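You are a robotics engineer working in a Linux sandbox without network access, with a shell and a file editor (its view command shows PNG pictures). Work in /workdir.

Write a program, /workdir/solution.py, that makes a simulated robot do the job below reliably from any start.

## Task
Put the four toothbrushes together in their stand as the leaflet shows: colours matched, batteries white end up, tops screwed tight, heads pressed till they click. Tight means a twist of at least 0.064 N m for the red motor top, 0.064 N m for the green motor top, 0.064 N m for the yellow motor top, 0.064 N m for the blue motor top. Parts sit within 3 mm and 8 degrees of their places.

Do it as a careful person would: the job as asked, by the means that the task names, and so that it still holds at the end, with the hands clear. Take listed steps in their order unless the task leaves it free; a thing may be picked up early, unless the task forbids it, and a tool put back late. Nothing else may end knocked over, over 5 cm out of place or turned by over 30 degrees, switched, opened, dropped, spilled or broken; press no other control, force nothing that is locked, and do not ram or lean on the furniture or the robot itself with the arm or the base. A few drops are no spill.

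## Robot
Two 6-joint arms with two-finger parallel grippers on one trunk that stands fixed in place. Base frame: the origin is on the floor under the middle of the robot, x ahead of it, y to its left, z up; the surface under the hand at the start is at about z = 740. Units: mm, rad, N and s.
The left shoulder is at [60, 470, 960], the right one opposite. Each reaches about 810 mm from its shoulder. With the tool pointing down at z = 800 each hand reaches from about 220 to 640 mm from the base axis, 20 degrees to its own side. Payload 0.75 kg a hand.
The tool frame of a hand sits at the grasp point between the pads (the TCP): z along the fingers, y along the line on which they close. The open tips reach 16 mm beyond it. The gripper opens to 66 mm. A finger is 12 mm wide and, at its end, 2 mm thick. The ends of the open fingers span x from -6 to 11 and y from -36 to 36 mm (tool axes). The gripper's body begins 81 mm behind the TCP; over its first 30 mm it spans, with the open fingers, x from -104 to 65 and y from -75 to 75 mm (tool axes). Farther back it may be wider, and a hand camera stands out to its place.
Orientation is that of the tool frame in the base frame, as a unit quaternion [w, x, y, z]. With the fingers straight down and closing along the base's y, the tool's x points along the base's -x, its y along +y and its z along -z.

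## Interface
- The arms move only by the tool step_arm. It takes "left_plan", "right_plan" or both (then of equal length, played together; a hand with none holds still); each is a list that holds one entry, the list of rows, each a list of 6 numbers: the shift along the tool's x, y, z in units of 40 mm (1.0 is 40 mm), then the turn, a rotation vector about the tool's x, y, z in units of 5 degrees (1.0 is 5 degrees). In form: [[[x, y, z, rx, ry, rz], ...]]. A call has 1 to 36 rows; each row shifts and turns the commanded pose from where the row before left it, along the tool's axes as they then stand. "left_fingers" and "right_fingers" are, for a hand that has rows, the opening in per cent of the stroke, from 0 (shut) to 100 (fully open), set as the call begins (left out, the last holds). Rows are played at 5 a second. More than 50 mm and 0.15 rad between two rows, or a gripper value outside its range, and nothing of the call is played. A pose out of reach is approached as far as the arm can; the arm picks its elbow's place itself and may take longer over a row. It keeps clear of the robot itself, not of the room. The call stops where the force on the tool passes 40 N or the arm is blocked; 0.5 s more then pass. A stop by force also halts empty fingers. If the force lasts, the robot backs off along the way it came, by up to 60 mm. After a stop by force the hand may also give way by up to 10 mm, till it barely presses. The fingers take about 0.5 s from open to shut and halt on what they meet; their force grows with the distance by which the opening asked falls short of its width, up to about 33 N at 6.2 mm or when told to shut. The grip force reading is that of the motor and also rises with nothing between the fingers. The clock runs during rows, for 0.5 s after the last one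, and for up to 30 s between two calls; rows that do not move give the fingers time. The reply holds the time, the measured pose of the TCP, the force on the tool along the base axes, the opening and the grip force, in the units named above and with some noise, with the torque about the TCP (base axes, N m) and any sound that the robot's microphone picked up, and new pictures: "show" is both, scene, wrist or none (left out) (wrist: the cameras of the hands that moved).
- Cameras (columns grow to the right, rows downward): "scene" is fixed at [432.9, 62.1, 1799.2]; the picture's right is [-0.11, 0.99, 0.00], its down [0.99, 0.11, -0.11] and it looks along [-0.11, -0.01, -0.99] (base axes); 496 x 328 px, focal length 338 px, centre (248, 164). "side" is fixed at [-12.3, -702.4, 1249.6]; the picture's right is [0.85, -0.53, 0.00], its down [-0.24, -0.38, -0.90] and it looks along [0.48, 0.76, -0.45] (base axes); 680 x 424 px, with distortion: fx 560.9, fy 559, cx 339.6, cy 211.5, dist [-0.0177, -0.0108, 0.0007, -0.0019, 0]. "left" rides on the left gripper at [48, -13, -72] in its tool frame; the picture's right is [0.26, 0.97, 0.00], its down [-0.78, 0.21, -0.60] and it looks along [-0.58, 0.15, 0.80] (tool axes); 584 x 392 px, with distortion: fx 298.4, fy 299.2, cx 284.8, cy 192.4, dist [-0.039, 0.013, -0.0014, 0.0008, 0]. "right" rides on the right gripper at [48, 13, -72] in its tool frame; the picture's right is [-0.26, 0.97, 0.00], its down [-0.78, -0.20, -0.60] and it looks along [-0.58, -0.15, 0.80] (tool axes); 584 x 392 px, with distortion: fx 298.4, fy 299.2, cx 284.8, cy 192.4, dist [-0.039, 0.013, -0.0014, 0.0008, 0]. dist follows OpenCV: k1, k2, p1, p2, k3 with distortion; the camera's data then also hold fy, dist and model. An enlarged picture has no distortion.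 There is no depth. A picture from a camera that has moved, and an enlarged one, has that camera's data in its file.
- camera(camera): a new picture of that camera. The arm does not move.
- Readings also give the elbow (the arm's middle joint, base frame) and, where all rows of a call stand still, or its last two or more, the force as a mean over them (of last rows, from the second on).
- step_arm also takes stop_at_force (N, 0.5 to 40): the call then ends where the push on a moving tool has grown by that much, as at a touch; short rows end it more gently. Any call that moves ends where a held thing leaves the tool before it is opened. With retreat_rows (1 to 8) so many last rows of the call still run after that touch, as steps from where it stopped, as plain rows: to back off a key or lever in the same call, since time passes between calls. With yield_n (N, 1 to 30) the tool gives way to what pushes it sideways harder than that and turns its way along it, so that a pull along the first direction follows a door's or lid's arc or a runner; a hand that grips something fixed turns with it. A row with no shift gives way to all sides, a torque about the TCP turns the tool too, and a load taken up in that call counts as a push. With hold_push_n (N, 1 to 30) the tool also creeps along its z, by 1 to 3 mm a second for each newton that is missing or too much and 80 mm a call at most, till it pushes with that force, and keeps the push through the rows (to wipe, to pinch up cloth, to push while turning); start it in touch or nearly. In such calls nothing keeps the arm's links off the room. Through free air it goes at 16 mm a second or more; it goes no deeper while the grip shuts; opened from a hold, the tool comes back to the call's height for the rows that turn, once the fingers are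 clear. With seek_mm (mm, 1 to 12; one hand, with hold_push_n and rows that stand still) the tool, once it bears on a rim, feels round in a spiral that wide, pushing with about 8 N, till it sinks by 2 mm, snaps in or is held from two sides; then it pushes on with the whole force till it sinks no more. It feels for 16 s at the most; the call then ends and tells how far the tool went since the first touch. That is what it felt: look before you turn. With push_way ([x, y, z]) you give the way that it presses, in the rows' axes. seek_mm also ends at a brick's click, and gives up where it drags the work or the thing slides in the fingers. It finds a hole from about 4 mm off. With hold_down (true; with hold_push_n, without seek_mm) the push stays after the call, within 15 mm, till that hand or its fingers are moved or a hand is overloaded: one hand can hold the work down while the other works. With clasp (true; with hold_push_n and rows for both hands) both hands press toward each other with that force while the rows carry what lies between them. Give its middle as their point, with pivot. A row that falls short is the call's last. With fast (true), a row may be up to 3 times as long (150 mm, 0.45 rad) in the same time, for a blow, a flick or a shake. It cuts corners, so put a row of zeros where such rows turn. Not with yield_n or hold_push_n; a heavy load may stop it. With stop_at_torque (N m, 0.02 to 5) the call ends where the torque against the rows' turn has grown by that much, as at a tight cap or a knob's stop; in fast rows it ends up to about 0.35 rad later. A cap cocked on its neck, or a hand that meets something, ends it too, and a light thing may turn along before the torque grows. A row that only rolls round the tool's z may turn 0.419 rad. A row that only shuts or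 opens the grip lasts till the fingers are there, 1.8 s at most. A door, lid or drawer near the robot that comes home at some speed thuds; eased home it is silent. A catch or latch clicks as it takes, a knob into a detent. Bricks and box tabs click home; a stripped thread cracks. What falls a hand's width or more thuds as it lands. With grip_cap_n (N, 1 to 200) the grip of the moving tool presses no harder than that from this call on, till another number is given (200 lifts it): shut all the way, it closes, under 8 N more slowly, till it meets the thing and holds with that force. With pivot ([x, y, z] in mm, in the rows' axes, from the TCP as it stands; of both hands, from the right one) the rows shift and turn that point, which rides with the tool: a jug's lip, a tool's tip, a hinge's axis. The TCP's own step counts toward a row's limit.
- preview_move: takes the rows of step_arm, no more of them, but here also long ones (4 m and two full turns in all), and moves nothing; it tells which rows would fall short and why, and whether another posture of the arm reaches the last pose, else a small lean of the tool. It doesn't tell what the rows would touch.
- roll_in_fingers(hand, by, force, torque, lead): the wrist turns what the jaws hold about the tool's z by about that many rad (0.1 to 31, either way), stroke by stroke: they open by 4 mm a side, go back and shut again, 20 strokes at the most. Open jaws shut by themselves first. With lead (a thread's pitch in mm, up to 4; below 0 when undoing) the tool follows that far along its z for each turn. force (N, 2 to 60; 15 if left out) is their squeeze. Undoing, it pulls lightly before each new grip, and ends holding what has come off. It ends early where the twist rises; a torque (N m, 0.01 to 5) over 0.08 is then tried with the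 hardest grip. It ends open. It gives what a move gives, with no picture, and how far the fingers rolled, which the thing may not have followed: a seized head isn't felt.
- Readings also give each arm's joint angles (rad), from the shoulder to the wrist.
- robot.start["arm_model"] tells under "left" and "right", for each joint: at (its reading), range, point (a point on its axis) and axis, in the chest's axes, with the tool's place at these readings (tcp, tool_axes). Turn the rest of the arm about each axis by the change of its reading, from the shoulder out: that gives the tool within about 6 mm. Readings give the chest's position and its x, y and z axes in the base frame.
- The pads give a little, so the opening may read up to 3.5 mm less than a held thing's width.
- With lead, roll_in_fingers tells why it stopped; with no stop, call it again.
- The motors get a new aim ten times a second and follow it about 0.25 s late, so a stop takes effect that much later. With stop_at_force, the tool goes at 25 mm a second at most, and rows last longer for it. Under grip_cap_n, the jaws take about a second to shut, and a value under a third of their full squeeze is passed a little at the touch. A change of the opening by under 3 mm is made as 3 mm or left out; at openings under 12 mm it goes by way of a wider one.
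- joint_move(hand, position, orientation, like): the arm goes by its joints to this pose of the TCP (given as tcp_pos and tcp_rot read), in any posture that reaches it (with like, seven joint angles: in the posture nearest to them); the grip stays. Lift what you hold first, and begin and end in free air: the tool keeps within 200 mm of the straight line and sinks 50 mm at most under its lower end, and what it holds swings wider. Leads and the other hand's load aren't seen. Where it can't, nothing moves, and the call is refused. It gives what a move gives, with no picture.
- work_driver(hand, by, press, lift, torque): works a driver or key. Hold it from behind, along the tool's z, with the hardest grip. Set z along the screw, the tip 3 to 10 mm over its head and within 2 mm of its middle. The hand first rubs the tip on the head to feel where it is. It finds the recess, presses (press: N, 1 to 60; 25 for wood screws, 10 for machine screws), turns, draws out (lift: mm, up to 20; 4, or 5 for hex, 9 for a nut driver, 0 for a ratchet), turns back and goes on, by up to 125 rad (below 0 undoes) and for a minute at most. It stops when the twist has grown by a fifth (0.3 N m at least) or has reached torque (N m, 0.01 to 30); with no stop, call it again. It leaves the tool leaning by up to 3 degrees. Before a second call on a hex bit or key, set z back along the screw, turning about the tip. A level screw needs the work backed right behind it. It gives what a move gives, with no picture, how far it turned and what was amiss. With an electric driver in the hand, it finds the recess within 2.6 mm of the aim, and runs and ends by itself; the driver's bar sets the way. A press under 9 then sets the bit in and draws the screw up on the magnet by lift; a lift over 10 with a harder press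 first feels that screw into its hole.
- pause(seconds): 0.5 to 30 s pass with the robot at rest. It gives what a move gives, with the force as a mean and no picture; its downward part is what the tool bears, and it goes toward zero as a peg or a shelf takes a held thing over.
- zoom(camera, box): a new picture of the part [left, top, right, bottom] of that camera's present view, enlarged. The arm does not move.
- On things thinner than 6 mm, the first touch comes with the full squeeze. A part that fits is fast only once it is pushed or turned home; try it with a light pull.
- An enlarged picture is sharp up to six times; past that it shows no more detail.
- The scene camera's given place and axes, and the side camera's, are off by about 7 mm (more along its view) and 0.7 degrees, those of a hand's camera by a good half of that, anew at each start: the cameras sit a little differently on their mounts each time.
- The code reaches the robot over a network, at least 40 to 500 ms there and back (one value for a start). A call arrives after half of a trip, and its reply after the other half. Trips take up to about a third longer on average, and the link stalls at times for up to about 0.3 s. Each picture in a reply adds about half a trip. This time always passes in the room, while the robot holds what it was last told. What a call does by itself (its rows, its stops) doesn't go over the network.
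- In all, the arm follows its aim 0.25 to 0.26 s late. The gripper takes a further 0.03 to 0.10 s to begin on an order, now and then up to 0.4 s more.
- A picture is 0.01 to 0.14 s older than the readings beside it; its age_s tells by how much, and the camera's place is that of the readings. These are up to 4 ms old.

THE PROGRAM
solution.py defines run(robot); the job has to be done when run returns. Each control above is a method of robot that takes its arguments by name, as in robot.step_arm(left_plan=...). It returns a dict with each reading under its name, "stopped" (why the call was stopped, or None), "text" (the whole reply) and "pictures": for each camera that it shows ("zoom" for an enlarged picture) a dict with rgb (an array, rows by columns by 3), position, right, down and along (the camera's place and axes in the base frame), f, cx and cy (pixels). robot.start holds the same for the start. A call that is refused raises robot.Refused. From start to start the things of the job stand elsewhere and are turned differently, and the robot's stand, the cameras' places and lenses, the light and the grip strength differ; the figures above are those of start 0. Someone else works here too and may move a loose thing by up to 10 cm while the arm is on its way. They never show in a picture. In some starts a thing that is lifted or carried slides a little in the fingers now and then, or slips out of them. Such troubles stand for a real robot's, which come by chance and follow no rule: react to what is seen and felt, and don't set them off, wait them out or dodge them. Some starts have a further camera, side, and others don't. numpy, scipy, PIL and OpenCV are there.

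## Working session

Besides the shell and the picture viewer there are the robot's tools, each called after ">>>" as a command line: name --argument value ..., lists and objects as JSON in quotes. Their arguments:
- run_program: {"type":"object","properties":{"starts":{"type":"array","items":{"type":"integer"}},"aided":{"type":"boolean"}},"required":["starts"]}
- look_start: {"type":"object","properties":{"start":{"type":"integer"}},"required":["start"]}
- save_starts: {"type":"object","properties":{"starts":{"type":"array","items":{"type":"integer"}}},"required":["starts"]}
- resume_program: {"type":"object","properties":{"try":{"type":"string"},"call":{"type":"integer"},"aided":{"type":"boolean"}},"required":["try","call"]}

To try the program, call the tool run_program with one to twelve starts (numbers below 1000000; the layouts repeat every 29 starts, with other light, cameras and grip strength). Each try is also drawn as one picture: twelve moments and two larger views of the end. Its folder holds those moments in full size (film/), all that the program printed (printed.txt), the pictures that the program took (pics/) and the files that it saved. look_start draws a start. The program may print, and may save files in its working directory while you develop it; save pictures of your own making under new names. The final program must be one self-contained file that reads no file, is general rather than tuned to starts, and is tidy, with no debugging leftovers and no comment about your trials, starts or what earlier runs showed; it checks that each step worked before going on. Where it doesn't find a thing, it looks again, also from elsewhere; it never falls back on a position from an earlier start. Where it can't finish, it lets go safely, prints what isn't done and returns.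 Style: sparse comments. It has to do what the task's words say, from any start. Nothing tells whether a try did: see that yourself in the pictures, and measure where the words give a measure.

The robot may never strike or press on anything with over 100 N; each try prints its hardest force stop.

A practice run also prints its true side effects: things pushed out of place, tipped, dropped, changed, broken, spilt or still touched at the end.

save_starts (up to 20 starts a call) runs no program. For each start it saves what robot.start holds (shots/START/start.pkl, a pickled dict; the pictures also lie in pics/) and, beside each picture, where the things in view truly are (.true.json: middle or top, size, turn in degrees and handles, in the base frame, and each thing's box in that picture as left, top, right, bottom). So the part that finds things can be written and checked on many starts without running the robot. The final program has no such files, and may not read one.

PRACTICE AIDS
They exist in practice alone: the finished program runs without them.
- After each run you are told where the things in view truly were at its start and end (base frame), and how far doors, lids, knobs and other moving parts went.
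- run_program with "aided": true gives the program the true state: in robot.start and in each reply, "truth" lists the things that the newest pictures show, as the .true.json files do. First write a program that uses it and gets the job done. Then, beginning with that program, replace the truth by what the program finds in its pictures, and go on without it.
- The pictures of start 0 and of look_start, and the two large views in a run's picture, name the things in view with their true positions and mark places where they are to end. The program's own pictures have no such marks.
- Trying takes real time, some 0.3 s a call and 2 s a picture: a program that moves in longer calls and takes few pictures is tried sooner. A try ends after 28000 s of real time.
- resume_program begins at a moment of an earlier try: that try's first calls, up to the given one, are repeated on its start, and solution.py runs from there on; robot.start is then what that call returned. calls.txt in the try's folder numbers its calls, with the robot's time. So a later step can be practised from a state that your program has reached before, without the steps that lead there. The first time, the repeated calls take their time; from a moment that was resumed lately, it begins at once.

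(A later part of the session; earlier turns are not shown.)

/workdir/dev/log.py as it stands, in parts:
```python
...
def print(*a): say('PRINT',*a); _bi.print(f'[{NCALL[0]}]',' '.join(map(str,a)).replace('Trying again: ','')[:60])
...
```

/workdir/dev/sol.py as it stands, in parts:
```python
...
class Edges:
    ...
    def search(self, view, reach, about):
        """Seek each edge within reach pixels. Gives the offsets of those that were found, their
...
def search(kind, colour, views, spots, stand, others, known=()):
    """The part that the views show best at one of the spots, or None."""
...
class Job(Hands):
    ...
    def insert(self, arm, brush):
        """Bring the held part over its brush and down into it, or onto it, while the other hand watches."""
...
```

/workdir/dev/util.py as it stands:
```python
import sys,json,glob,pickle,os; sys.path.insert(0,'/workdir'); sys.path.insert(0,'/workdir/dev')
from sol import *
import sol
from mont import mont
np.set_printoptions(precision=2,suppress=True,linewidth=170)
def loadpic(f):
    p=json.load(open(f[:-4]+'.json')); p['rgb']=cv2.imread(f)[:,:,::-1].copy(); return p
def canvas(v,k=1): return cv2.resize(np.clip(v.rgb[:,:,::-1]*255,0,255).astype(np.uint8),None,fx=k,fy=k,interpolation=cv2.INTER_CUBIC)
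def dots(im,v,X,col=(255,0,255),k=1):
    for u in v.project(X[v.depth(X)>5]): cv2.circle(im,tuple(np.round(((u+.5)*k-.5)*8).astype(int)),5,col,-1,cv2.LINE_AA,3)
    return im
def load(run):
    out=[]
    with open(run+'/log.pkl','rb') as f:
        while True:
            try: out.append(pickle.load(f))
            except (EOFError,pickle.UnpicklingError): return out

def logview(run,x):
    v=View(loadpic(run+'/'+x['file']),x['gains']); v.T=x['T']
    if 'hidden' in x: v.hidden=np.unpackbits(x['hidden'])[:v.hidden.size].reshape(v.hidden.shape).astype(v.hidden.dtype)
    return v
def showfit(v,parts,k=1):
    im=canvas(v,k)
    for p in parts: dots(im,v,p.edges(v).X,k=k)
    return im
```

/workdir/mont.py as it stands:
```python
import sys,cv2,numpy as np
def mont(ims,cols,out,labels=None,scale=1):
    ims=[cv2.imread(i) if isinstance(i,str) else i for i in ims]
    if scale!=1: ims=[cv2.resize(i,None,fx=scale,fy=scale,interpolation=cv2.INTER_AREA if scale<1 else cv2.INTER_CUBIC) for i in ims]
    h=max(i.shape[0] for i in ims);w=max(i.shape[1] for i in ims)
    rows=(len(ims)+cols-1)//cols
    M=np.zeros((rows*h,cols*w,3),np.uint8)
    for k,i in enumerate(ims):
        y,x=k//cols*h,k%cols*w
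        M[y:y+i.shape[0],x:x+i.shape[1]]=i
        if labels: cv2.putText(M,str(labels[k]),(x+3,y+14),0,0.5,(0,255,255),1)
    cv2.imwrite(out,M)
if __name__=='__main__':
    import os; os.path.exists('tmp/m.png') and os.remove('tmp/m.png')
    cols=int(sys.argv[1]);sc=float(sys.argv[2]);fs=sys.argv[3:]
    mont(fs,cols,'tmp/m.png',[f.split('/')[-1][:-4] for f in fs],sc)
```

>>> run_program --starts '[0,30,60,90,4,36,66,96,10,42,74,112]' --aided true

```text
start 0: the program ran to its end; ended at 847 s after 286 calls; force stops 0; side effects: none; picture: runs/032_start0/film.png
truly, at the start (base frame, mm): red brush handle middle [608.0, 299.0, 780.0], turned 82.0 degrees; purple battery middle [399.0, 305.0, 775.0], turned 27.0 degrees; red name ring middle [344.0, 148.0, 754.0], turned -23.0 degrees; green brush handle middle [510.0, 325.0, 790.0], turned -52.0 degrees; purple battery middle [350.0, 21.0, 775.0], turned 140.0 degrees; green name ring middle [347.0, 319.0, 754.0], turned 96.0 degrees; yellow brush handle middle [451.0, -252.0, 790.0], turned 2.0 degrees; purple battery middle [407.0, -212.0, 775.0], turned 81.0 degrees; yellow name ring middle [308.0, -177.0, 754.0], turned 86.0 degrees; blue brush handle middle [589.0, -293.0, 780.0], turned -51.0 degrees; purple battery middle [315.0, 66.0, 775.0], turned -60.0 degrees; blue name ring middle [345.0, -204.0, 754.0], turned 136.0 degrees; red motor top middle [540.0, 276.0, 763.0], turned -84.0 degrees; white brush head middle [513.0, 183.0, 784.0], turned -90.0 degrees; green motor top middle [624.0, 259.0, 753.0], turned 42.0 degrees; white brush head middle [513.0, 243.0, 784.0], turned -90.0 degrees
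truly, at the end (base frame, mm): red brush handle middle [608.0, 299.0, 780.0], turned 82.0 degrees; purple battery middle [399.0, 305.0, 775.0], turned 27.0 degrees; green brush handle middle [510.0, 325.0, 790.0], turned -52.0 degrees; purple battery middle [350.0, 21.0, 775.0], turned 140.0 degrees; yellow brush handle middle [462.0, -251.0, 790.0], turned -4.0 degrees; purple battery middle [351.0, -142.0, 757.0], turned 135.0 degrees; yellow name ring middle [308.0, -177.0, 754.0], turned 86.0 degrees; blue brush handle middle [433.0, -86.0, 798.0], turned -11.0 degrees; blue name ring middle [345.0, -204.0, 754.0], turned 136.0 degrees; red motor top middle [538.0, 276.0, 763.0], turned -171.0 degrees; white brush head middle [514.0, 183.0, 784.0], turned -90.0 degrees; green motor top middle [624.0, 259.0, 753.0], turned 42.0 degrees; white brush head middle [514.0, 243.0, 784.0], turned -90.0 degrees; yellow motor top middle [536.0, -264.0, 763.0], turned 135.0 degrees; white brush head middle [514.0, -167.0, 784.0], turned -90.0 degrees; blue motor top middle [477.0, -165.0, 763.0], turned 112.0 degrees
[120] the battery has slid too far in the fingers.
[183] the battery is not in its place.
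[277] Giving up: the battery does not go in.
[285] Stopped: a step failed every time.

start 30: the program ran to its end; ended at 911 s after 360 calls; force stops 0; side effects: none; picture: runs/032_start30/film.png
truly, at the start (base frame, mm): red brush handle middle [498.0, 380.0, 753.0], turned 4.0 degrees; purple battery middle [324.0, 37.0, 747.0], turned 89.0 degrees; red name ring middle [492.0, 204.0, 754.0], turned 157.0 degrees; green brush handle middle [576.0, 293.0, 790.0], turned -52.0 degrees; purple battery middle [346.0, 168.0, 765.0], turned 32.0 degrees; green name ring middle [462.0, 297.0, 754.0], turned 63.0 degrees; yellow brush handle middle [632.0, -300.0, 780.0], turned -44.0 degrees; purple battery middle [389.0, -25.0, 775.0], turned -143.0 degrees; yellow name ring middle [346.0, -60.0, 744.0], turned -91.0 degrees; blue brush handle middle [526.0, -302.0, 790.0], turned 180.0 degrees; purple battery middle [326.0, -202.0, 747.0], turned 92.0 degrees; blue name ring middle [466.0, -201.0, 754.0], turned -90.0 degrees; red motor top middle [636.0, 314.0, 753.0], turned 135.0 degrees; white brush head middle [563.0, 183.0, 784.0], turned -90.0 degrees; green motor top middle [640.0, 258.0, 753.0], turned -59.0 degrees; white brush head middle [563.0, 243.0, 784.0], turned -90.0 degrees
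truly, at the end (base frame, mm): red brush handle middle [498.0, 380.0, 753.0], turned 4.0 degrees; purple battery middle [324.0, 37.0, 747.0], turned 89.0 degrees; green brush handle middle [576.0, 293.0, 790.0], turned -52.0 degrees; purple battery middle [346.0, 168.0, 765.0], turned 32.0 degrees; green name ring middle [462.0, 297.0, 754.0], turned 63.0 degrees; yellow brush handle middle [332.0, -321.0, 753.0], turned 44.0 degrees; purple battery middle [389.0, -25.0, 775.0], turned -143.0 degrees; yellow name ring middle [346.0, -60.0, 744.0], turned -91.0 degrees; blue brush handle middle [526.0, -302.0, 790.0], turned 179.0 degrees; purple battery middle [349.0, -339.0, 752.0], turned -135.0 degrees; blue name ring middle [469.0, -210.0, 754.0], turned -73.0 degrees; red motor top middle [636.0, 314.0, 753.0], turned 135.0 degrees; white brush head middle [563.0, 183.0, 784.0], turned -90.0 degrees; green motor top middle [640.0, 258.0, 753.0], turned -59.0 degrees; white brush head middle [563.0, 243.0, 784.0], turned -90.0 degrees; yellow motor top middle [385.0, -375.0, 753.0], turned -135.0 degrees
[153] the battery does not go in.
[275] the right hand does not get to its place.
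[301] the right hand does not get to its place.
[351] Giving up: the right hand does not get to its place.
[359] Stopped: a step failed every time.

start 60: the program ran to its end; ended at 712 s after 280 calls; force stops 0; side effects: none; picture: runs/032_start60/film.png
truly, at the start (base frame, mm): red brush handle middle [521.0, 360.0, 790.0], turned 94.0 degrees; purple battery middle [388.0, 392.0, 765.0], turned 10.0 degrees; red name ring middle [316.0, 172.0, 754.0], turned 32.0 degrees; green brush handle middle [476.0, 307.0, 790.0], turned -101.0 degrees; purple battery middle [349.0, 279.0, 775.0], turned 162.0 degrees; green name ring middle [430.0, 392.0, 744.0], turned -71.0 degrees; yellow brush handle middle [476.0, -116.0, 790.0], turned -81.0 degrees; purple battery middle [327.0, 21.0, 775.0], turned -50.0 degrees; yellow name ring middle [278.0, -105.0, 744.0], turned -167.0 degrees; blue brush handle middle [455.0, -237.0, 790.0], turned -90.0 degrees; purple battery middle [360.0, -228.0, 775.0], turned -136.0 degrees; blue name ring middle [357.0, -184.0, 754.0], turned 80.0 degrees; red motor top middle [577.0, 341.0, 753.0], turned -63.0 degrees; white brush head middle [513.0, 233.0, 784.0], turned -90.0 degrees; green motor top middle [455.0, 233.0, 790.0], turned -90.0 degrees; white brush head middle [513.0, 293.0, 784.0], turned -90.0 degrees
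truly, at the end (base frame, mm): red brush handle middle [521.0, 360.0, 790.0], turned 94.0 degrees; purple battery middle [401.0, 374.0, 762.0], turned 1.0 degrees; red name ring middle [316.0, 172.0, 754.0], turned 32.0 degrees; green brush handle middle [401.0, 398.0, 763.0], turned -178.0 degrees; purple battery middle [329.0, 304.0, 757.0], turned -142.0 degrees; green name ring middle [430.0, 392.0, 744.0], turned -71.0 degrees; yellow brush handle middle [476.0, -116.0, 790.0], turned -81.0 degrees; purple battery middle [327.0, 21.0, 775.0], turned -50.0 degrees; yellow name ring middle [278.0, -105.0, 744.0], turned -167.0 degrees; blue brush handle middle [455.0, -237.0, 790.0], turned -90.0 degrees; purple battery middle [360.0, -228.0, 775.0], turned -137.0 degrees; blue name ring middle [357.0, -184.0, 754.0], turned 80.0 degrees; red motor top middle [577.0, 341.0, 753.0], turned -63.0 degrees; white brush head middle [514.0, 233.0, 784.0], turned -90.0 degrees; green motor top middle [402.0, 323.0, 763.0], turned 1.0 degrees; white brush head middle [514.0, 293.0, 784.0], turned -90.0 degrees
[174] the left hand does not get to its place.
[225] the left hand does not get to its place.
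[271] Giving up: the left hand does not get to its place.
[279] Stopped: a step failed every time.

start 90: the program ran to its end; ended at 1052 s after 358 calls; force stops 0; side effects: none; picture: runs/032_start90/film.png
truly, at the start (base frame, mm): red brush handle middle [455.0, 343.0, 790.0], turned -90.0 degrees; purple battery middle [346.0, 374.0, 775.0], turned 90.0 degrees; red name ring middle [306.0, 343.0, 754.0], turned -113.0 degrees; green brush handle middle [454.0, 285.0, 790.0], turned 59.0 degrees; purple battery middle [296.0, 426.0, 765.0], turned -155.0 degrees; green name ring middle [291.0, 230.0, 744.0], turned 134.0 degrees; yellow brush handle middle [457.0, -69.0, 790.0], turned 52.0 degrees; purple battery middle [331.0, 81.0, 775.0], turned -116.0 degrees; yellow name ring middle [352.0, 29.0, 754.0], turned 133.0 degrees; blue brush handle middle [455.0, -187.0, 790.0], turned -90.0 degrees; purple battery middle [365.0, -214.0, 775.0], turned 41.0 degrees; blue name ring middle [323.0, -10.0, 754.0], turned 140.0 degrees; red motor top middle [610.0, 367.0, 753.0], turned 62.0 degrees; white brush head middle [513.0, 283.0, 784.0], turned -90.0 degrees; green motor top middle [497.0, 391.0, 763.0], turned -100.0 degrees; white brush head middle [513.0, 343.0, 784.0], turned -90.0 degrees
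truly, at the end (base frame, mm): red brush handle middle [434.0, 200.0, 798.0], turned -56.0 degrees; purple battery middle [346.0, 374.0, 775.0], turned 90.0 degrees; red name ring middle [306.0, 343.0, 754.0], turned -113.0 degrees; green brush handle middle [454.0, 285.0, 790.0], turned 59.0 degrees; purple battery middle [434.0, 201.0, 821.0], turned 169.0 degrees; green name ring middle [291.0, 230.0, 744.0], turned 134.0 degrees; yellow brush handle middle [457.0, -69.0, 790.0], turned 52.0 degrees; purple battery middle [331.0, 81.0, 775.0], turned -116.0 degrees; yellow name ring middle [352.0, 29.0, 754.0], turned 133.0 degrees; blue brush handle middle [455.0, -187.0, 790.0], turned -90.0 degrees; purple battery middle [365.0, -214.0, 775.0], turned 41.0 degrees; blue name ring middle [323.0, -10.0, 754.0], turned 140.0 degrees; red motor top middle [418.0, 365.0, 763.0], turned 175.0 degrees; white brush head middle [514.0, 283.0, 784.0], turned -90.0 degrees; green motor top middle [495.0, 391.0, 763.0], turned 173.0 degrees; white brush head middle [514.0, 343.0, 784.0], turned -90.0 degrees
[201] the red top does not go in.
[269] the red top does not go in.
[349] Giving up: the red top does not go in.
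[357] Stopped: a step failed every time.

start 4: the program ran to its end; ended at 912 s after 369 calls; force stops 0; side effects: none; picture: runs/032_start4/film.png
truly, at the start (base frame, mm): red brush handle middle [517.0, 376.0, 790.0], turned -95.0 degrees; purple battery middle [421.0, 340.0, 775.0], turned 165.0 degrees; red name ring middle [352.0, 398.0, 744.0], turned -148.0 degrees; green brush handle middle [455.0, 353.0, 790.0], turned -90.0 degrees; purple battery middle [293.0, -37.0, 765.0], turned -101.0 degrees; green name ring middle [409.0, 391.0, 749.0], turned 118.0 degrees; yellow brush handle middle [455.0, -132.0, 790.0], turned 0.0 degrees; purple battery middle [370.0, -279.0, 765.0], turned 122.0 degrees; yellow name ring middle [387.0, -206.0, 754.0], turned 79.0 degrees; blue brush handle middle [608.0, -185.0, 780.0], turned 78.0 degrees; purple battery middle [350.0, -103.0, 775.0], turned -55.0 degrees; blue name ring middle [294.0, 14.0, 744.0], turned 106.0 degrees; red motor top middle [585.0, 337.0, 753.0], turned 66.0 degrees; white brush head middle [513.0, 233.0, 784.0], turned -90.0 degrees; green motor top middle [512.0, 334.0, 763.0], turned 126.0 degrees; white brush head middle [513.0, 293.0, 784.0], turned -90.0 degrees
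truly, at the end (base frame, mm): red brush handle middle [517.0, 376.0, 790.0], turned -95.0 degrees; purple battery middle [421.0, 340.0, 775.0], turned 165.0 degrees; red name ring middle [352.0, 398.0, 744.0], turned -148.0 degrees; green brush handle middle [455.0, 353.0, 790.0], turned -90.0 degrees; purple battery middle [293.0, -37.0, 765.0], turned -101.0 degrees; green name ring middle [409.0, 392.0, 749.0], turned 114.0 degrees; yellow brush handle middle [455.0, -178.0, 763.0], turned -3.0 degrees; purple battery middle [325.0, -376.0, 752.0], turned 135.0 degrees; yellow name ring middle [387.0, -205.0, 754.0], turned 79.0 degrees; blue brush handle middle [308.0, -393.0, 753.0], turned 135.0 degrees; purple battery middle [350.0, -103.0, 775.0], turned -55.0 degrees; blue name ring middle [294.0, 14.0, 744.0], turned 106.0 degrees; red motor top middle [585.0, 337.0, 753.0], turned 66.0 degrees; white brush head middle [514.0, 233.0, 784.0], turned -90.0 degrees; green motor top middle [514.0, 335.0, 763.0], turned 40.0 degrees; white brush head middle [514.0, 293.0, 784.0], turned -90.0 degrees
[132] the straight way is out of reach.
[248] the blue top does not go in.
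[318] the blue top does not go in.
[360] Giving up: the right hand does not get to its place.
[368] Stopped: a step failed every time.

start 36: the program ran to its end; ended at 665 s after 253 calls; force stops 0; side effects: none; picture: runs/032_start36/film.png
truly, at the start (base frame, mm): red brush handle middle [405.0, 343.0, 790.0], turned -90.0 degrees; purple battery middle [263.0, 353.0, 775.0], turned 102.0 degrees; red name ring middle [284.0, 196.0, 754.0], turned 152.0 degrees; green brush handle middle [373.0, 493.0, 753.0], turned -176.0 degrees; purple battery middle [334.0, 313.0, 775.0], turned 28.0 degrees; green name ring middle [256.0, 267.0, 754.0], turned -47.0 degrees; yellow brush handle middle [422.0, -112.0, 790.0], turned -73.0 degrees; purple battery middle [269.0, -224.0, 765.0], turned 34.0 degrees; yellow name ring middle [353.0, -229.0, 744.0], turned -71.0 degrees; blue brush handle middle [527.0, -159.0, 780.0], turned 139.0 degrees; purple battery middle [370.0, -158.0, 775.0], turned 88.0 degrees; blue name ring middle [288.0, 43.0, 754.0], turned -69.0 degrees; red motor top middle [438.0, 402.0, 763.0], turned 118.0 degrees; white brush head middle [463.0, 283.0, 784.0], turned -90.0 degrees; green motor top middle [538.0, 376.0, 753.0], turned 139.0 degrees; white brush head middle [463.0, 343.0, 784.0], turned -90.0 degrees
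truly, at the end (base frame, mm): red brush handle middle [405.0, 343.0, 790.0], turned -90.0 degrees; purple battery middle [263.0, 353.0, 775.0], turned 102.0 degrees; red name ring middle [284.0, 196.0, 754.0], turned 152.0 degrees; green brush handle middle [373.0, 493.0, 753.0], turned -176.0 degrees; purple battery middle [334.0, 313.0, 775.0], turned 29.0 degrees; green name ring middle [256.0, 267.0, 754.0], turned -47.0 degrees; yellow brush handle middle [299.0, -363.0, 753.0], turned -46.0 degrees; purple battery middle [315.0, -347.0, 752.0], turned -46.0 degrees; yellow name ring middle [353.0, -229.0, 744.0], turned -71.0 degrees; blue brush handle middle [527.0, -159.0, 780.0], turned 139.0 degrees; purple battery middle [370.0, -158.0, 775.0], turned 88.0 degrees; blue name ring middle [288.0, 43.0, 754.0], turned -69.0 degrees; red motor top middle [438.0, 402.0, 763.0], turned 118.0 degrees; white brush head middle [464.0, 283.0, 784.0], turned -90.0 degrees; green motor top middle [538.0, 376.0, 753.0], turned 139.0 degrees; white brush head middle [464.0, 343.0, 784.0], turned -90.0 degrees
[189] the yellow top has slid too far in the fingers.
[217] the right hand does not get to its place.
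[244] Giving up: the right hand does not get to its place.
[252] Stopped: a step failed every time.

start 66: the program ran to its end; ended at 695 s after 225 calls; force stops 0; side effects: tb handle green on the floor; picture: runs/032_start66/film.png
truly, at the start (base frame, mm): red brush handle middle [514.0, 290.0, 790.0], turned -139.0 degrees; purple battery middle [374.0, 116.0, 775.0], turned 21.0 degrees; red name ring middle [342.0, 11.0, 748.0], turned 88.0 degrees; green brush handle middle [650.0, 257.0, 753.0], turned 94.0 degrees; purple battery middle [479.0, 346.0, 765.0], turned -29.0 degrees; green name ring middle [386.0, -36.0, 754.0], turned -12.0 degrees; yellow brush handle middle [654.0, -234.0, 780.0], turned -52.0 degrees; purple battery middle [395.0, -298.0, 775.0], turned 69.0 degrees; yellow name ring middle [382.0, -73.0, 754.0], turned 147.0 degrees; blue brush handle middle [505.0, -287.0, 790.0], turned -90.0 degrees; purple battery middle [387.0, 51.0, 775.0], turned -166.0 degrees; blue name ring middle [359.0, -326.0, 744.0], turned 175.0 degrees; red motor top middle [554.0, 356.0, 753.0], turned 106.0 degrees; white brush head middle [563.0, 183.0, 784.0], turned -90.0 degrees; green motor top middle [505.0, 183.0, 790.0], turned -90.0 degrees; white brush head middle [563.0, 243.0, 784.0], turned -90.0 degrees
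truly, at the end (base frame, mm): red brush handle middle [514.0, 290.0, 790.0], turned -139.0 degrees; purple battery middle [374.0, 116.0, 775.0], turned 21.0 degrees; red name ring middle [342.0, 11.0, 748.0], turned 88.0 degrees; green brush handle middle [-436.0, 407.0, 13.0], turned 94.0 degrees; purple battery middle [479.0, 346.0, 765.0], turned -29.0 degrees; green name ring middle [386.0, -36.0, 754.0], turned -12.0 degrees; yellow brush handle middle [654.0, -234.0, 780.0], turned -52.0 degrees; purple battery middle [395.0, -298.0, 775.0], turned 69.0 degrees; yellow name ring middle [382.0, -73.0, 754.0], turned 147.0 degrees; blue brush handle middle [505.0, -287.0, 790.0], turned -90.0 degrees; purple battery middle [387.0, 51.0, 775.0], turned -166.0 degrees; blue name ring middle [359.0, -326.0, 744.0], turned 175.0 degrees; red motor top middle [554.0, 356.0, 753.0], turned 106.0 degrees; white brush head middle [564.0, 183.0, 784.0], turned -90.0 degrees; green motor top middle [505.0, 183.0, 790.0], turned -90.0 degrees; white brush head middle [564.0, 243.0, 784.0], turned -90.0 degrees
[98] the green handle has slid too far in the fingers.
[162] no handle for the green brush is to be found.
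[225] Giving up: no handle for the green brush is to be found.
[225] Stopped: a step failed every time.

start 96: the program ran to its end; ended at 700 s after 294 calls; force stops 0; side effects: none; picture: runs/032_start96/film.png
truly, at the start (base frame, mm): red brush handle middle [621.0, 260.0, 780.0], turned 76.0 degrees; purple battery middle [367.0, 92.0, 775.0], turned 84.0 degrees; red name ring middle [370.0, 124.0, 754.0], turned 158.0 degrees; green brush handle middle [505.0, 303.0, 790.0], turned -90.0 degrees; purple battery middle [412.0, 265.0, 775.0], turned 35.0 degrees; green name ring middle [339.0, 12.0, 748.0], turned 62.0 degrees; yellow brush handle middle [505.0, -227.0, 790.0], turned -90.0 degrees; purple battery middle [379.0, -264.0, 775.0], turned 173.0 degrees; yellow name ring middle [435.0, -263.0, 754.0], turned -150.0 degrees; blue brush handle middle [518.0, -169.0, 790.0], turned -136.0 degrees; purple battery middle [404.0, -304.0, 775.0], turned 114.0 degrees; blue name ring middle [370.0, 54.0, 754.0], turned 74.0 degrees; red motor top middle [553.0, 278.0, 763.0], turned -153.0 degrees; white brush head middle [563.0, 183.0, 784.0], turned -90.0 degrees; green motor top middle [510.0, 237.0, 763.0], turned 164.0 degrees; white brush head middle [563.0, 243.0, 784.0], turned -90.0 degrees
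truly, at the end (base frame, mm): red brush handle middle [352.0, 299.0, 763.0], turned -76.0 degrees; purple battery middle [367.0, 92.0, 775.0], turned 84.0 degrees; green brush handle middle [505.0, 303.0, 790.0], turned -90.0 degrees; purple battery middle [375.0, 304.0, 762.0], turned 104.0 degrees; green name ring middle [339.0, 12.0, 748.0], turned 62.0 degrees; yellow brush handle middle [505.0, -227.0, 790.0], turned -90.0 degrees; purple battery middle [379.0, -264.0, 775.0], turned 173.0 degrees; yellow name ring middle [435.0, -263.0, 754.0], turned -150.0 degrees; blue brush handle middle [518.0, -169.0, 790.0], turned -136.0 degrees; purple battery middle [404.0, -304.0, 775.0], turned 114.0 degrees; blue name ring middle [370.0, 54.0, 754.0], turned 74.0 degrees; red motor top middle [452.0, 148.0, 763.0], turned 93.0 degrees; white brush head middle [564.0, 183.0, 784.0], turned -90.0 degrees; green motor top middle [511.0, 239.0, 763.0], turned 78.0 degrees; white brush head middle [564.0, 243.0, 784.0], turned -90.0 degrees; yellow motor top middle [565.0, -287.0, 790.0], turned -90.0 degrees
[175] the left hand does not get to its place.
[200] the left hand does not get to its place.
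[293] Giving up: the red top is not in its place.
[293] Stopped: a step failed every time.

start 10: the program ran to its end; ended at 902 s after 320 calls; force stops 2, the hardest at 49 N; side effects: pj pile was pushed out of place; picture: runs/032_start10/film.png
truly, at the start (base frame, mm): red brush handle middle [369.0, 382.0, 753.0], turned -173.0 degrees; purple battery middle [300.0, 153.0, 775.0], turned -155.0 degrees; green brush handle middle [405.0, 303.0, 790.0], turned -90.0 degrees; purple battery middle [344.0, 302.0, 775.0], turned -67.0 degrees; green name ring middle [294.0, 59.0, 754.0], turned 66.0 degrees; yellow brush handle middle [405.0, -227.0, 790.0], turned -90.0 degrees; purple battery middle [274.0, -76.0, 775.0], turned -100.0 degrees; yellow name ring middle [308.0, -280.0, 754.0], turned -104.0 degrees; blue brush handle middle [564.0, -290.0, 780.0], turned -3.0 degrees; purple battery middle [263.0, -211.0, 775.0], turned 47.0 degrees; blue name ring middle [328.0, -238.0, 754.0], turned -161.0 degrees; red motor top middle [558.0, 293.0, 753.0], turned 77.0 degrees; white brush head middle [463.0, 183.0, 784.0], turned -90.0 degrees; green motor top middle [505.0, 354.0, 753.0], turned 77.0 degrees; white brush head middle [463.0, 243.0, 784.0], turned -90.0 degrees; yellow motor top middle [513.0, -235.0, 753.0], turned -168.0 degrees
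truly, at the end (base frame, mm): red brush handle middle [369.0, 382.0, 753.0], turned -173.0 degrees; purple battery middle [300.0, 153.0, 775.0], turned -155.0 degrees; green brush handle middle [405.0, 303.0, 790.0], turned -90.0 degrees; purple battery middle [344.0, 302.0, 775.0], turned -67.0 degrees; green name ring middle [294.0, 59.0, 754.0], turned 66.0 degrees; yellow brush handle middle [380.0, -270.0, 763.0], turned 15.0 degrees; purple battery middle [274.0, -76.0, 775.0], turned -100.0 degrees; yellow name ring middle [308.0, -280.0, 754.0], turned -104.0 degrees; blue brush handle middle [457.0, -411.0, 753.0], turned -119.0 degrees; purple battery middle [436.0, -399.0, 752.0], turned -119.0 degrees; blue name ring middle [328.0, -236.0, 754.0], turned -155.0 degrees; red motor top middle [558.0, 293.0, 753.0], turned 77.0 degrees; white brush head middle [464.0, 183.0, 784.0], turned -90.0 degrees; green motor top middle [505.0, 354.0, 753.0], turned 77.0 degrees; white brush head middle [464.0, 243.0, 784.0], turned -90.0 degrees; yellow motor top middle [517.0, -236.0, 753.0], turned -161.0 degrees
[218] the right hand does not get to its place.
[254] the blue top has slid too far in the fingers.
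[310] Giving up: the right hand does not get to its place.
[319] Stopped: a step failed every time.

start 42: the program ran to its end; ended at 656 s after 256 calls; force stops 1, the hardest at 51 N; side effects: none; picture: runs/032_start42/film.png
truly, at the start (base frame, mm): red brush handle middle [529.0, 361.0, 790.0], turned -64.0 degrees; purple battery middle [399.0, 337.0, 775.0], turned 176.0 degrees; red name ring middle [292.0, 203.0, 744.0], turned 20.0 degrees; green brush handle middle [455.0, 318.0, 790.0], turned 22.0 degrees; purple battery middle [356.0, 261.0, 775.0], turned 57.0 degrees; green name ring middle [294.0, -10.0, 748.0], turned -90.0 degrees; yellow brush handle middle [473.0, -182.0, 790.0], turned 50.0 degrees; purple battery middle [297.0, 115.0, 765.0], turned 74.0 degrees; yellow name ring middle [332.0, -64.0, 754.0], turned 85.0 degrees; blue brush handle middle [560.0, -249.0, 780.0], turned 146.0 degrees; purple battery middle [309.0, -222.0, 775.0], turned -166.0 degrees; blue name ring middle [423.0, -226.0, 754.0], turned 90.0 degrees; red motor top middle [592.0, 378.0, 753.0], turned 118.0 degrees; white brush head middle [513.0, 233.0, 784.0], turned -90.0 degrees; green motor top middle [600.0, 308.0, 753.0], turned 33.0 degrees; white brush head middle [513.0, 293.0, 784.0], turned -90.0 degrees
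truly, at the end (base frame, mm): red brush handle middle [535.0, 406.0, 790.0], turned -65.0 degrees; purple battery middle [405.0, 384.0, 775.0], turned 176.0 degrees; red name ring middle [292.0, 203.0, 744.0], turned 20.0 degrees; green brush handle middle [460.0, 364.0, 790.0], turned 21.0 degrees; purple battery middle [360.0, 308.0, 775.0], turned 57.0 degrees; green name ring middle [294.0, -10.0, 748.0], turned -90.0 degrees; yellow brush handle middle [376.0, -260.0, 753.0], turned -178.0 degrees; purple battery middle [297.0, 115.0, 765.0], turned 74.0 degrees; yellow name ring middle [345.0, -3.0, 754.0], turned 126.0 degrees; blue brush handle middle [559.0, -250.0, 780.0], turned 143.0 degrees; purple battery middle [377.0, -283.0, 752.0], turned 2.0 degrees; blue name ring middle [421.0, -180.0, 754.0], turned 89.0 degrees; red motor top middle [592.0, 378.0, 753.0], turned 118.0 degrees; white brush head middle [518.0, 278.0, 784.0], turned -91.0 degrees; green motor top middle [600.0, 308.0, 753.0], turned 33.0 degrees; white brush head middle [519.0, 338.0, 784.0], turned -91.0 degrees
[187] the right hand does not get to its place.
[213] the right hand does not get to its place.
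[243] Giving up: the right hand does not get to its place.
[255] Stopped: a step failed every time.

start 74: the program ran to its end; ended at 627 s after 254 calls; force stops 0; side effects: none; picture: runs/032_start74/film.png
truly, at the start (base frame, mm): red brush handle middle [638.0, 249.0, 780.0], turned -129.0 degrees; purple battery middle [382.0, 266.0, 775.0], turned 53.0 degrees; red name ring middle [375.0, 323.0, 754.0], turned -61.0 degrees; green brush handle middle [509.0, 388.0, 753.0], turned -177.0 degrees; purple battery middle [378.0, 54.0, 775.0], turned -104.0 degrees; green name ring middle [417.0, 244.0, 754.0], turned -1.0 degrees; yellow brush handle middle [513.0, -306.0, 790.0], turned 3.0 degrees; purple battery middle [469.0, -260.0, 775.0], turned 128.0 degrees; yellow name ring middle [399.0, -183.0, 754.0], turned 8.0 degrees; blue brush handle middle [572.0, -297.0, 790.0], turned -115.0 degrees; purple battery middle [343.0, -230.0, 765.0], turned -147.0 degrees; blue name ring middle [342.0, 70.0, 744.0], turned 26.0 degrees; red motor top middle [558.0, 346.0, 759.0], turned 159.0 degrees; white brush head middle [563.0, 183.0, 784.0], turned -90.0 degrees; green motor top middle [662.0, 332.0, 753.0], turned 58.0 degrees; white brush head middle [563.0, 243.0, 784.0], turned -90.0 degrees
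truly, at the end (base frame, mm): red brush handle middle [638.0, 249.0, 780.0], turned -129.0 degrees; purple battery middle [365.0, -244.0, 762.0], turned -89.0 degrees; red name ring middle [375.0, 323.0, 754.0], turned -61.0 degrees; green brush handle middle [342.0, -244.0, 762.0], turned 93.0 degrees; purple battery middle [409.0, 54.0, 757.0], turned -91.0 degrees; green name ring middle [417.0, 244.0, 754.0], turned -1.0 degrees; yellow brush handle middle [513.0, -306.0, 790.0], turned 3.0 degrees; purple battery middle [457.0, -298.0, 757.0], turned 167.0 degrees; yellow name ring middle [399.0, -183.0, 754.0], turned 8.0 degrees; blue brush handle middle [572.0, -297.0, 790.0], turned -115.0 degrees; purple battery middle [311.0, -229.0, 747.0], turned -90.0 degrees; blue name ring middle [342.0, 70.0, 744.0], turned 26.0 degrees; red motor top middle [558.0, 346.0, 758.0], turned 159.0 degrees; white brush head middle [564.0, 183.0, 784.0], turned -90.0 degrees; green motor top middle [418.0, -243.0, 763.0], turned -90.0 degrees; white brush head middle [564.0, 243.0, 784.0], turned -90.0 degrees
[191] the left hand does not get to its place.
[202] the blue ring has been moved.
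[245] Giving up: the right hand does not get to its place.
[253] Stopped: a step failed every time.

start 112: the program ran to its end; ended at 852 s after 341 calls; force stops 0; side effects: none; picture: runs/032_start112/film.png
truly, at the start (base frame, mm): red brush handle middle [505.0, 243.0, 790.0], turned -90.0 degrees; purple battery middle [373.0, -14.0, 775.0], turned 134.0 degrees; red name ring middle [404.0, 117.0, 754.0], turned -65.0 degrees; green brush handle middle [505.0, 303.0, 790.0], turned -90.0 degrees; purple battery middle [345.0, 151.0, 765.0], turned -39.0 degrees; green name ring middle [447.0, 316.0, 754.0], turned -131.0 degrees; yellow brush handle middle [505.0, -227.0, 790.0], turned -90.0 degrees; purple battery middle [327.0, -188.0, 747.0], turned 90.0 degrees; yellow name ring middle [369.0, -331.0, 748.0], turned 7.0 degrees; blue brush handle middle [641.0, -329.0, 753.0], turned -95.0 degrees; purple battery middle [327.0, -274.0, 747.0], turned 90.0 degrees; blue name ring middle [398.0, -78.0, 754.0], turned 32.0 degrees; red motor top middle [635.0, 270.0, 753.0], turned -85.0 degrees; white brush head middle [563.0, 183.0, 784.0], turned -90.0 degrees; green motor top middle [505.0, 183.0, 790.0], turned -90.0 degrees; white brush head middle [563.0, 243.0, 784.0], turned -90.0 degrees
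truly, at the end (base frame, mm): red brush handle middle [375.0, 336.0, 763.0], turned -57.0 degrees; purple battery middle [373.0, -14.0, 775.0], turned 134.0 degrees; red name ring middle [404.0, 117.0, 754.0], turned -65.0 degrees; green brush handle middle [505.0, 303.0, 790.0], turned -90.0 degrees; purple battery middle [358.0, 352.0, 759.0], turned 51.0 degrees; green name ring middle [447.0, 316.0, 754.0], turned -131.0 degrees; yellow brush handle middle [505.0, -227.0, 790.0], turned -90.0 degrees; purple battery middle [327.0, -188.0, 747.0], turned 90.0 degrees; yellow name ring middle [369.0, -331.0, 748.0], turned 7.0 degrees; blue brush handle middle [641.0, -329.0, 753.0], turned -95.0 degrees; purple battery middle [327.0, -274.0, 747.0], turned 90.0 degrees; blue name ring middle [398.0, -78.0, 754.0], turned 32.0 degrees; red motor top middle [321.0, 388.0, 753.0], turned 42.0 degrees; white brush head middle [563.0, 183.0, 784.0], turned -90.0 degrees; green motor top middle [505.0, 183.0, 790.0], turned -90.0 degrees; white brush head middle [563.0, 243.0, 784.0], turned -90.0 degrees
[260] the left hand does not get to its place.
[287] the left hand does not get to its place.
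[332] Giving up: the left hand does not get to its place.
[340] Stopped: a step failed every time.
```

```bash
cd /workdir; grep -c LOGBUG runs/032*/log.txt | tr '\n' ' '; echo; for s in 0 30 60 90 4 36 66 96 10 42 74 112; do echo "-- $s $(tail -1 runs/032_start$s/log.txt)"; grep -E "MOUNT|insert|bear|PRINT|set_down" runs/032_start$s/log.txt | python3 -c "
import sys,re
o=''
for l in sys.stdin:
    if 'MOUNT' in l: o+=' '+l.split()[4][:3].upper()+':'
    elif '!!' in l: pass
    elif 'insert' in l: o+=' |'
    elif 'bear 1.5' in l: pass
    elif 'bear' in l:
        m=re.search(r'foot \[(.*?)\]',l); z=float(m[1].split()[2]) if m else 0
        o+=('s' if 'bear 4 3' in l else 'b')+str(round(z))
    elif 'set_down' in l: o+='D'
    else: o+='!'
print(o)
"; done
```

```text
runs/032_start0/log.txt:0 runs/032_start10/log.txt:0 runs/032_start112/log.txt:0 runs/032_start30/log.txt:0 runs/032_start36/log.txt:0 runs/032_start4/log.txt:0 runs/032_start42/log.txt:0 runs/032_start60/log.txt:0 runs/032_start66/log.txt:0 runs/032_start74/log.txt:0 runs/032_start90/log.txt:0 runs/032_start96/log.txt:0 
-- 0 [286 847s] END wall 2256.03 cpu 72.26
 HAN: |b-1 |b27b0s0 |b0 BAT: |b68b0s39 |!D BAT: |b59 |b52 |b63! BAT: |b56 |b83s80b79b0s70b74s75b79s78b77b0s68!D!
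-- 30 [360 911s] END wall 2197.07 cpu 100.24
 HAN: |b0 |b0 |b0 BAT: |b84s83b79s81b85b0s74b87b0s75b83s82!D BAT:D |b61 |b61 |b61 TOP: |b75 |!D TOP: |!DD TOP: |!D!
-- 60 [280 712s] END wall 1645.58 cpu 95.93
 HAN: |b1 |b3 |b2 BAT: |b50 |b50 |b50 TOP: |b80s76 |!DD TOP: |!D TOP: |!D!
-- 90 [358 1052s] END wall 3192.73 cpu 75.72
 HAN: |b0 |b0 |b3 BAT: |b53 |b50 |b80b0s50 TOP: |b78s78b85s85b79s79b86s86b85s84!D TOP: |b79s79b84s84b84s84b86s86b86s86! TOP: |b85s84b78s78b79s79b80s79b79s80!D!
-- 4 [369 912s] END wall 2731.88 cpu 56.71
 HAN: |b1 |b1 |b2 BAT: |b50 |b76b0s71!D BAT: |b51 |b51 |b51 TOP: |b79s78b85s83b85s83b86s86b86s87!D TOP: |b85s81b85b0s80b79s78b79s79b78s78!D TOP: |b79s74 |!D!
-- 36 [253 665s] END wall 1657.48 cpu 53.12
 HAN: |b0 |b0 |b0 BAT: |b52 |b52 |b52 TOP: |b85s84b79s75 |!D TOP: |!D TOP: |!D!
-- 66 [225 692s] END wall 1108.17 cpu 151.10
 HAN:D |b1 |b2 |! HAN:! HAN:!!
-- 96 [294 700s] END wall 1535.54 cpu 70.07
 HAN: |b1 |b0 |b0 BAT: |b60 |b51 |b51 TOP: |b76 |!D TOP: |!DD TOP: |b35 |b34 |b36!!
-- 10 [320 902s] END wall 2323.43 cpu 100.44
 HAN: |b1 |b12s1 |b5b0s1 BAT: |b80b0s72b81s81b59 |b80b0s74b79s72b65 |b72b0s66 TOP: |b75 |!D TOP: |!DD TOP: |!D!
-- 42 [256 656s] END wall 1557.93 cpu 55.45
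 HAN: |b-1 |b-2 |b-1 BAT: |b54 |b55 |b55 TOP: |b76 |!D TOP: |!D TOP: |!DD!
-- 74 [254 627s] END wall 1409.10 cpu 70.70
 HAN: |b0 |b0 |b0 BAT: |b52 |b52 |b53 TOP: |b80s80b76 |!D TOP:! TOP: |!D!
-- 112 [341 852s] END wall 2450.49 cpu 76.39
 HAN: |b0 |b0 |b2 BAT: |b49 |b49 |b80s79b50 TOP: |b79s79b84s84b78s78b75 |b79s79b79s79b79s79b76!D TOP: |!D TOP: |!D!
```

```bash
cd /workdir && awk '/MOUNT top/{c++} c==1' runs/032_start90/log.txt | cut -c1-210 | grep -v -E "settle|view " | head -50
```

```text
[142 371s] === MOUNT top red brush
[142 371s]  plan red top left cost 6.01 take 70 give 70 open 36.00 tip s 27.95 
[145 383s]  measure red top True moved [-1.8  1.   1.2] tilt 88 nudge [0.  0.  0.8] [0.95, 0.95, 0.42, 0.95, 0.95, 0.93, 0.95, 0.43] TRUE [610.0, 367.0, 753.0] t91 y62.0
[145 383s]  plan red top left cost 5.39 take 70 give 70 open 36.00 tip s 27.95 
[149 390s]  closed 24.40 32.30
[150 392s]  insert
[152 404s]   watch right from [  15. -252.   53.]
[153 404s]   align right [ 0.4  1.4 -1. ] left [0.3 1.  0. ] [0.75, 0.0]
[153 404s]   held True foot [-1.   0.9 -0.3] turn [0.7 0.5 0.1] [0.77, 0.79] TRUE [432.0, 205.0, 910.0] t2 y-139.0 mid [435.  219.  909.8]
[153 404s]   draw way [-0.7 -0.7  0. ] lean 7.00
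[157 408s]   align left [-1.5  0.8  0. ] right [-2.1  1.2  0.2] [0.43, 0.68]
[157 408s]   held True foot [ 0.6  1.  -1.2] turn [-0.9  1.1 -0.3] [0.85, 0.8] TRUE [438.0, 204.0, 895.0] t10 y-139.0 mid [441.2 220.5 893.9]
[160 416s]   bear 2.50  moved [-3.4 -2.6 -2.4] foot [ 1.7  0.3 78.2] F [-0.6, 0.9, 5.8] Tq [0.04, 0.0, 0.08]
[161 432s]    > ['the left tool went since the first touch: [-1.2, 0.2, -0.3]']
[161 432s]   bear 4 3 moved [-1.3  0.2 -0.1] foot [ 0.9  0.7 78.2] F [5.6, -7.0, 7.2] Tq [0.26, -0.29, 0.2]
[166 438s]   align left [-0.3  0.3  0. ] right [-0.4  0.5 -0. ] [0.19, 0.67]
[166 438s]   held True foot [-0.5 -0.  -0.1] turn [-0.2  0.1  0.1] [0.85, 0.8] TRUE [435.0, 199.0, 895.0] t9 y-139.0 mid [437.2 216.3 893.9]
[171 448s]   bear 2.50  moved [-6.2 -1.5 -1.9] foot [ 1.4  0.2 85.1] F [-0.9, 0.3, 6.2] Tq [0.1, 0.02, 0.04]
[172 465s]    > ['the left tool went since the first touch: [-1.6, 1.9, -0.2]']
[172 465s]   bear 4 3 moved [-1.5  1.9 -0.1] foot [ 0.1  2.5 85.1] F [-1.5, 5.5, 8.1] Tq [0.1, -0.11, -0.07]
[177 470s]   align left [-0.5  0.5  0. ] right [-0.7  0.8  0.3] [0.44, 0.61]
[177 470s]   held True foot [ 0.5 -0.   0.6] turn [ 0.3 -0.2  0.3] [0.81, 0.79] TRUE [439.0, 199.0, 896.0] t8 y-139.0 mid [440.8 217.1 895.1]
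[181 479s]   bear 2.50  moved [-3.1 -3.1 -2.2] foot [ 1.7 -1.2 79.3] F [0.2, -0.5, 5.2] Tq [0.1, 0.04, 0.02]
[182 496s]    > ['the left tool went since the first touch: [-1.8, 0.2, -0.7]']
[182 496s]   bear 4 3 moved [-1.8  0.2 -0.7] foot [ 0.3 -0.5 78.7] F [4.6, -5.3, 5.6] Tq [0.29, -0.34, 0.23]
[187 501s]   align left [0.3 0.5 0. ] right [0.5 0.7 0.2] [0.39, 0.66]
[187 501s]   held True foot [-0.4  0.3  0.2] turn [0.  0.1 0.2] [0.83, 0.78] TRUE [436.0, 199.0, 896.0] t9 y-139.0 mid [438.7 217.1 895.5]
[190 509s]   bear 2.50  moved [-5.1 -3.2 -1.6] foot [ 1.8 -0.6 86.3] F [-0.4, 1.1, 6.1] Tq [-0.01, 0.12, -0.19]
[191 526s]    > ['the left tool went since the first touch: [-1.4, 0.1, -0.4]']
[191 526s]   bear 4 3 moved [-1.6 -0.1 -0.6] foot [ 0.2 -0.2 85.8] F [1.3, -0.4, 7.8] Tq [0.13, -0.17, -0.09]
[196 531s]   align left [-0.1 -0.5  0. ] right [-0.1 -0.8 -0.7] [0.28, 0.63]
[196 531s]   held True foot [-0.   0.4 -1. ] turn [-0.1  0.1 -0. ] [0.84, 0.8] TRUE [437.0, 201.0, 895.0] t9 y-139.0 mid [439.5 219.4 893. ]
[199 540s]   bear 2.50  moved [-6.  -1.8 -2. ] foot [ 1.4  1.  84.9] F [-1.7, 1.2, 6.0] Tq [0.04, 0.01, 0.03]
[200 557s]    > ['the left tool went since the first touch: [-0.5, -1.3, -0.3]']
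[200 557s]   bear 4 3 moved [-0.6 -1.3 -0.7] foot [ 1.3  0.  84.3] F [2.7, -4.4, 6.5] Tq [0.25, -0.19, 0.2]
[201 558s]   !! insert the red top does not go in
[201 558s]  !! mount the red top does not go in
[201 558s] PRINT Trying again: the red top does not go in.
[201 558s] let_go
[201 558s]  put_away
[201 558s]   set_down
[203 570s]    held True foot [ 1.1 -0.5 -1.8] turn [ 0.7 -1.2  0.3] [0.96] TRUE [415.0, 356.0, 805.0] t91 y-38.0 mid [417.9 368.8 804.5]
[204 570s]    held True foot [-0.5  0.6 -0.5] turn [-0.1  0.1 -0. ] [0.95] TRUE [415.0, 356.0, 805.0] t91 y-37.0 mid [417.4 369.4 803.9]
[207 576s]    bear 1.50  moved [-0.  -0.1  0.1] foot [-45.5 135.   12.1] F [2.5, -1.1, 2.5] Tq [-0.03, -0.19, 0.09]
```

```bash
cd /workdir && cat dev/fv.py | head -30; python3 dev/fv.py 032_start90 0.75 4 157 166 177 187 && python3 - <<'E'
import sys; sys.path.insert(0,'/workdir/dev')
from util import *
L=load('/workdir/runs/032_start90')
for x in L:
    if x['kind']=='call' and 152<=x['n']<=200 and x['r'].get('truth') and x['file']:
        print(x['n'],[(t['name'].split()[-1],t['centre'],t['tilt']) for t in x['r']['truth'] if abs(t['centre'][0]-434)<12 and abs(t['centre'][1]-200)<12])
E
```

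```text
# fv.py RUN SCALE COLS n[:tag] ...  shows logged fits
from util import *
run=glob.glob('/workdir/runs/'+sys.argv[1]+'*')[0]; L=load(run); k=float(sys.argv[2]); cols=int(sys.argv[3]); ims=[]
for a in sys.argv[4:]:
    n,_,tag=a.partition(':')
    if tag=='pic':
        im=cv2.imread(run+'/pics/'+[x for x in L if x['kind']=='call' and x['n']==int(n)][0]['file']); cv2.putText(im,a,(5,20),0,.6,(255,255,255),2); ims.append(im); continue
    for x in L:
        if x['kind']=='fit' and x['n']==int(n) and (x['tag']==tag or not tag and x['tag']!='held0'):
            v=logview(run,x); im=showfit(v,x['parts']); cv2.putText(im,f"{n} {x['tag']}",(5,20),0,.6,(255,255,255),2); ims.append(im)
ims=[cv2.resize(i,(int(584*k),int(392*k)),interpolation=cv2.INTER_AREA) for i in ims]
while len(ims)%cols: ims.append(0*ims[0])
cv2.imwrite('/workdir/tmp/m.png',np.vstack([np.hstack(ims[i:i+cols]) for i in range(0,len(ims),cols)]))
152 [('handle', [432.0, 201.0, 798.0], 0), ('battery', [432.0, 201.0, 821.0], 0), ('top', [432.0, 205.0, 910.0], 2)]
153 [('handle', [432.0, 201.0, 798.0], 0), ('battery', [432.0, 201.0, 821.0], 0), ('top', [432.0, 205.0, 910.0], 2)]
156 [('handle', [432.0, 201.0, 798.0], 0), ('battery', [432.0, 201.0, 821.0], 0), ('top', [438.0, 204.0, 895.0], 10)]
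157 [('handle', [432.0, 201.0, 798.0], 0), ('battery', [432.0, 201.0, 821.0], 0), ('top', [438.0, 204.0, 895.0], 10)]
165 [('handle', [433.0, 201.0, 798.0], 0), ('battery', [433.0, 201.0, 821.0], 0), ('top', [435.0, 199.0, 895.0], 9)]
166 [('handle', [433.0, 201.0, 798.0], 0), ('battery', [433.0, 201.0, 821.0], 0), ('top', [435.0, 199.0, 895.0], 9)]
176 [('handle', [433.0, 201.0, 798.0], 0), ('battery', [433.0, 200.0, 821.0], 0), ('top', [439.0, 199.0, 896.0], 8)]
177 [('handle', [433.0, 201.0, 798.0], 0), ('battery', [433.0, 200.0, 821.0], 0), ('top', [439.0, 199.0, 896.0], 8)]
186 [('handle', [433.0, 200.0, 798.0], 0), ('battery', [433.0, 200.0, 821.0], 0), ('top', [436.0, 199.0, 896.0], 9)]
187 [('handle', [433.0, 200.0, 798.0], 0), ('battery', [433.0, 200.0, 821.0], 0), ('top', [436.0, 199.0, 896.0], 9)]
195 [('handle', [433.0, 201.0, 798.0], 0), ('battery', [433.0, 200.0, 821.0], 0), ('top', [437.0, 201.0, 895.0], 9)]
196 [('handle', [433.0, 201.0, 798.0], 0), ('battery', [433.0, 200.0, 821.0], 0), ('top', [437.0, 201.0, 895.0], 9)]
```

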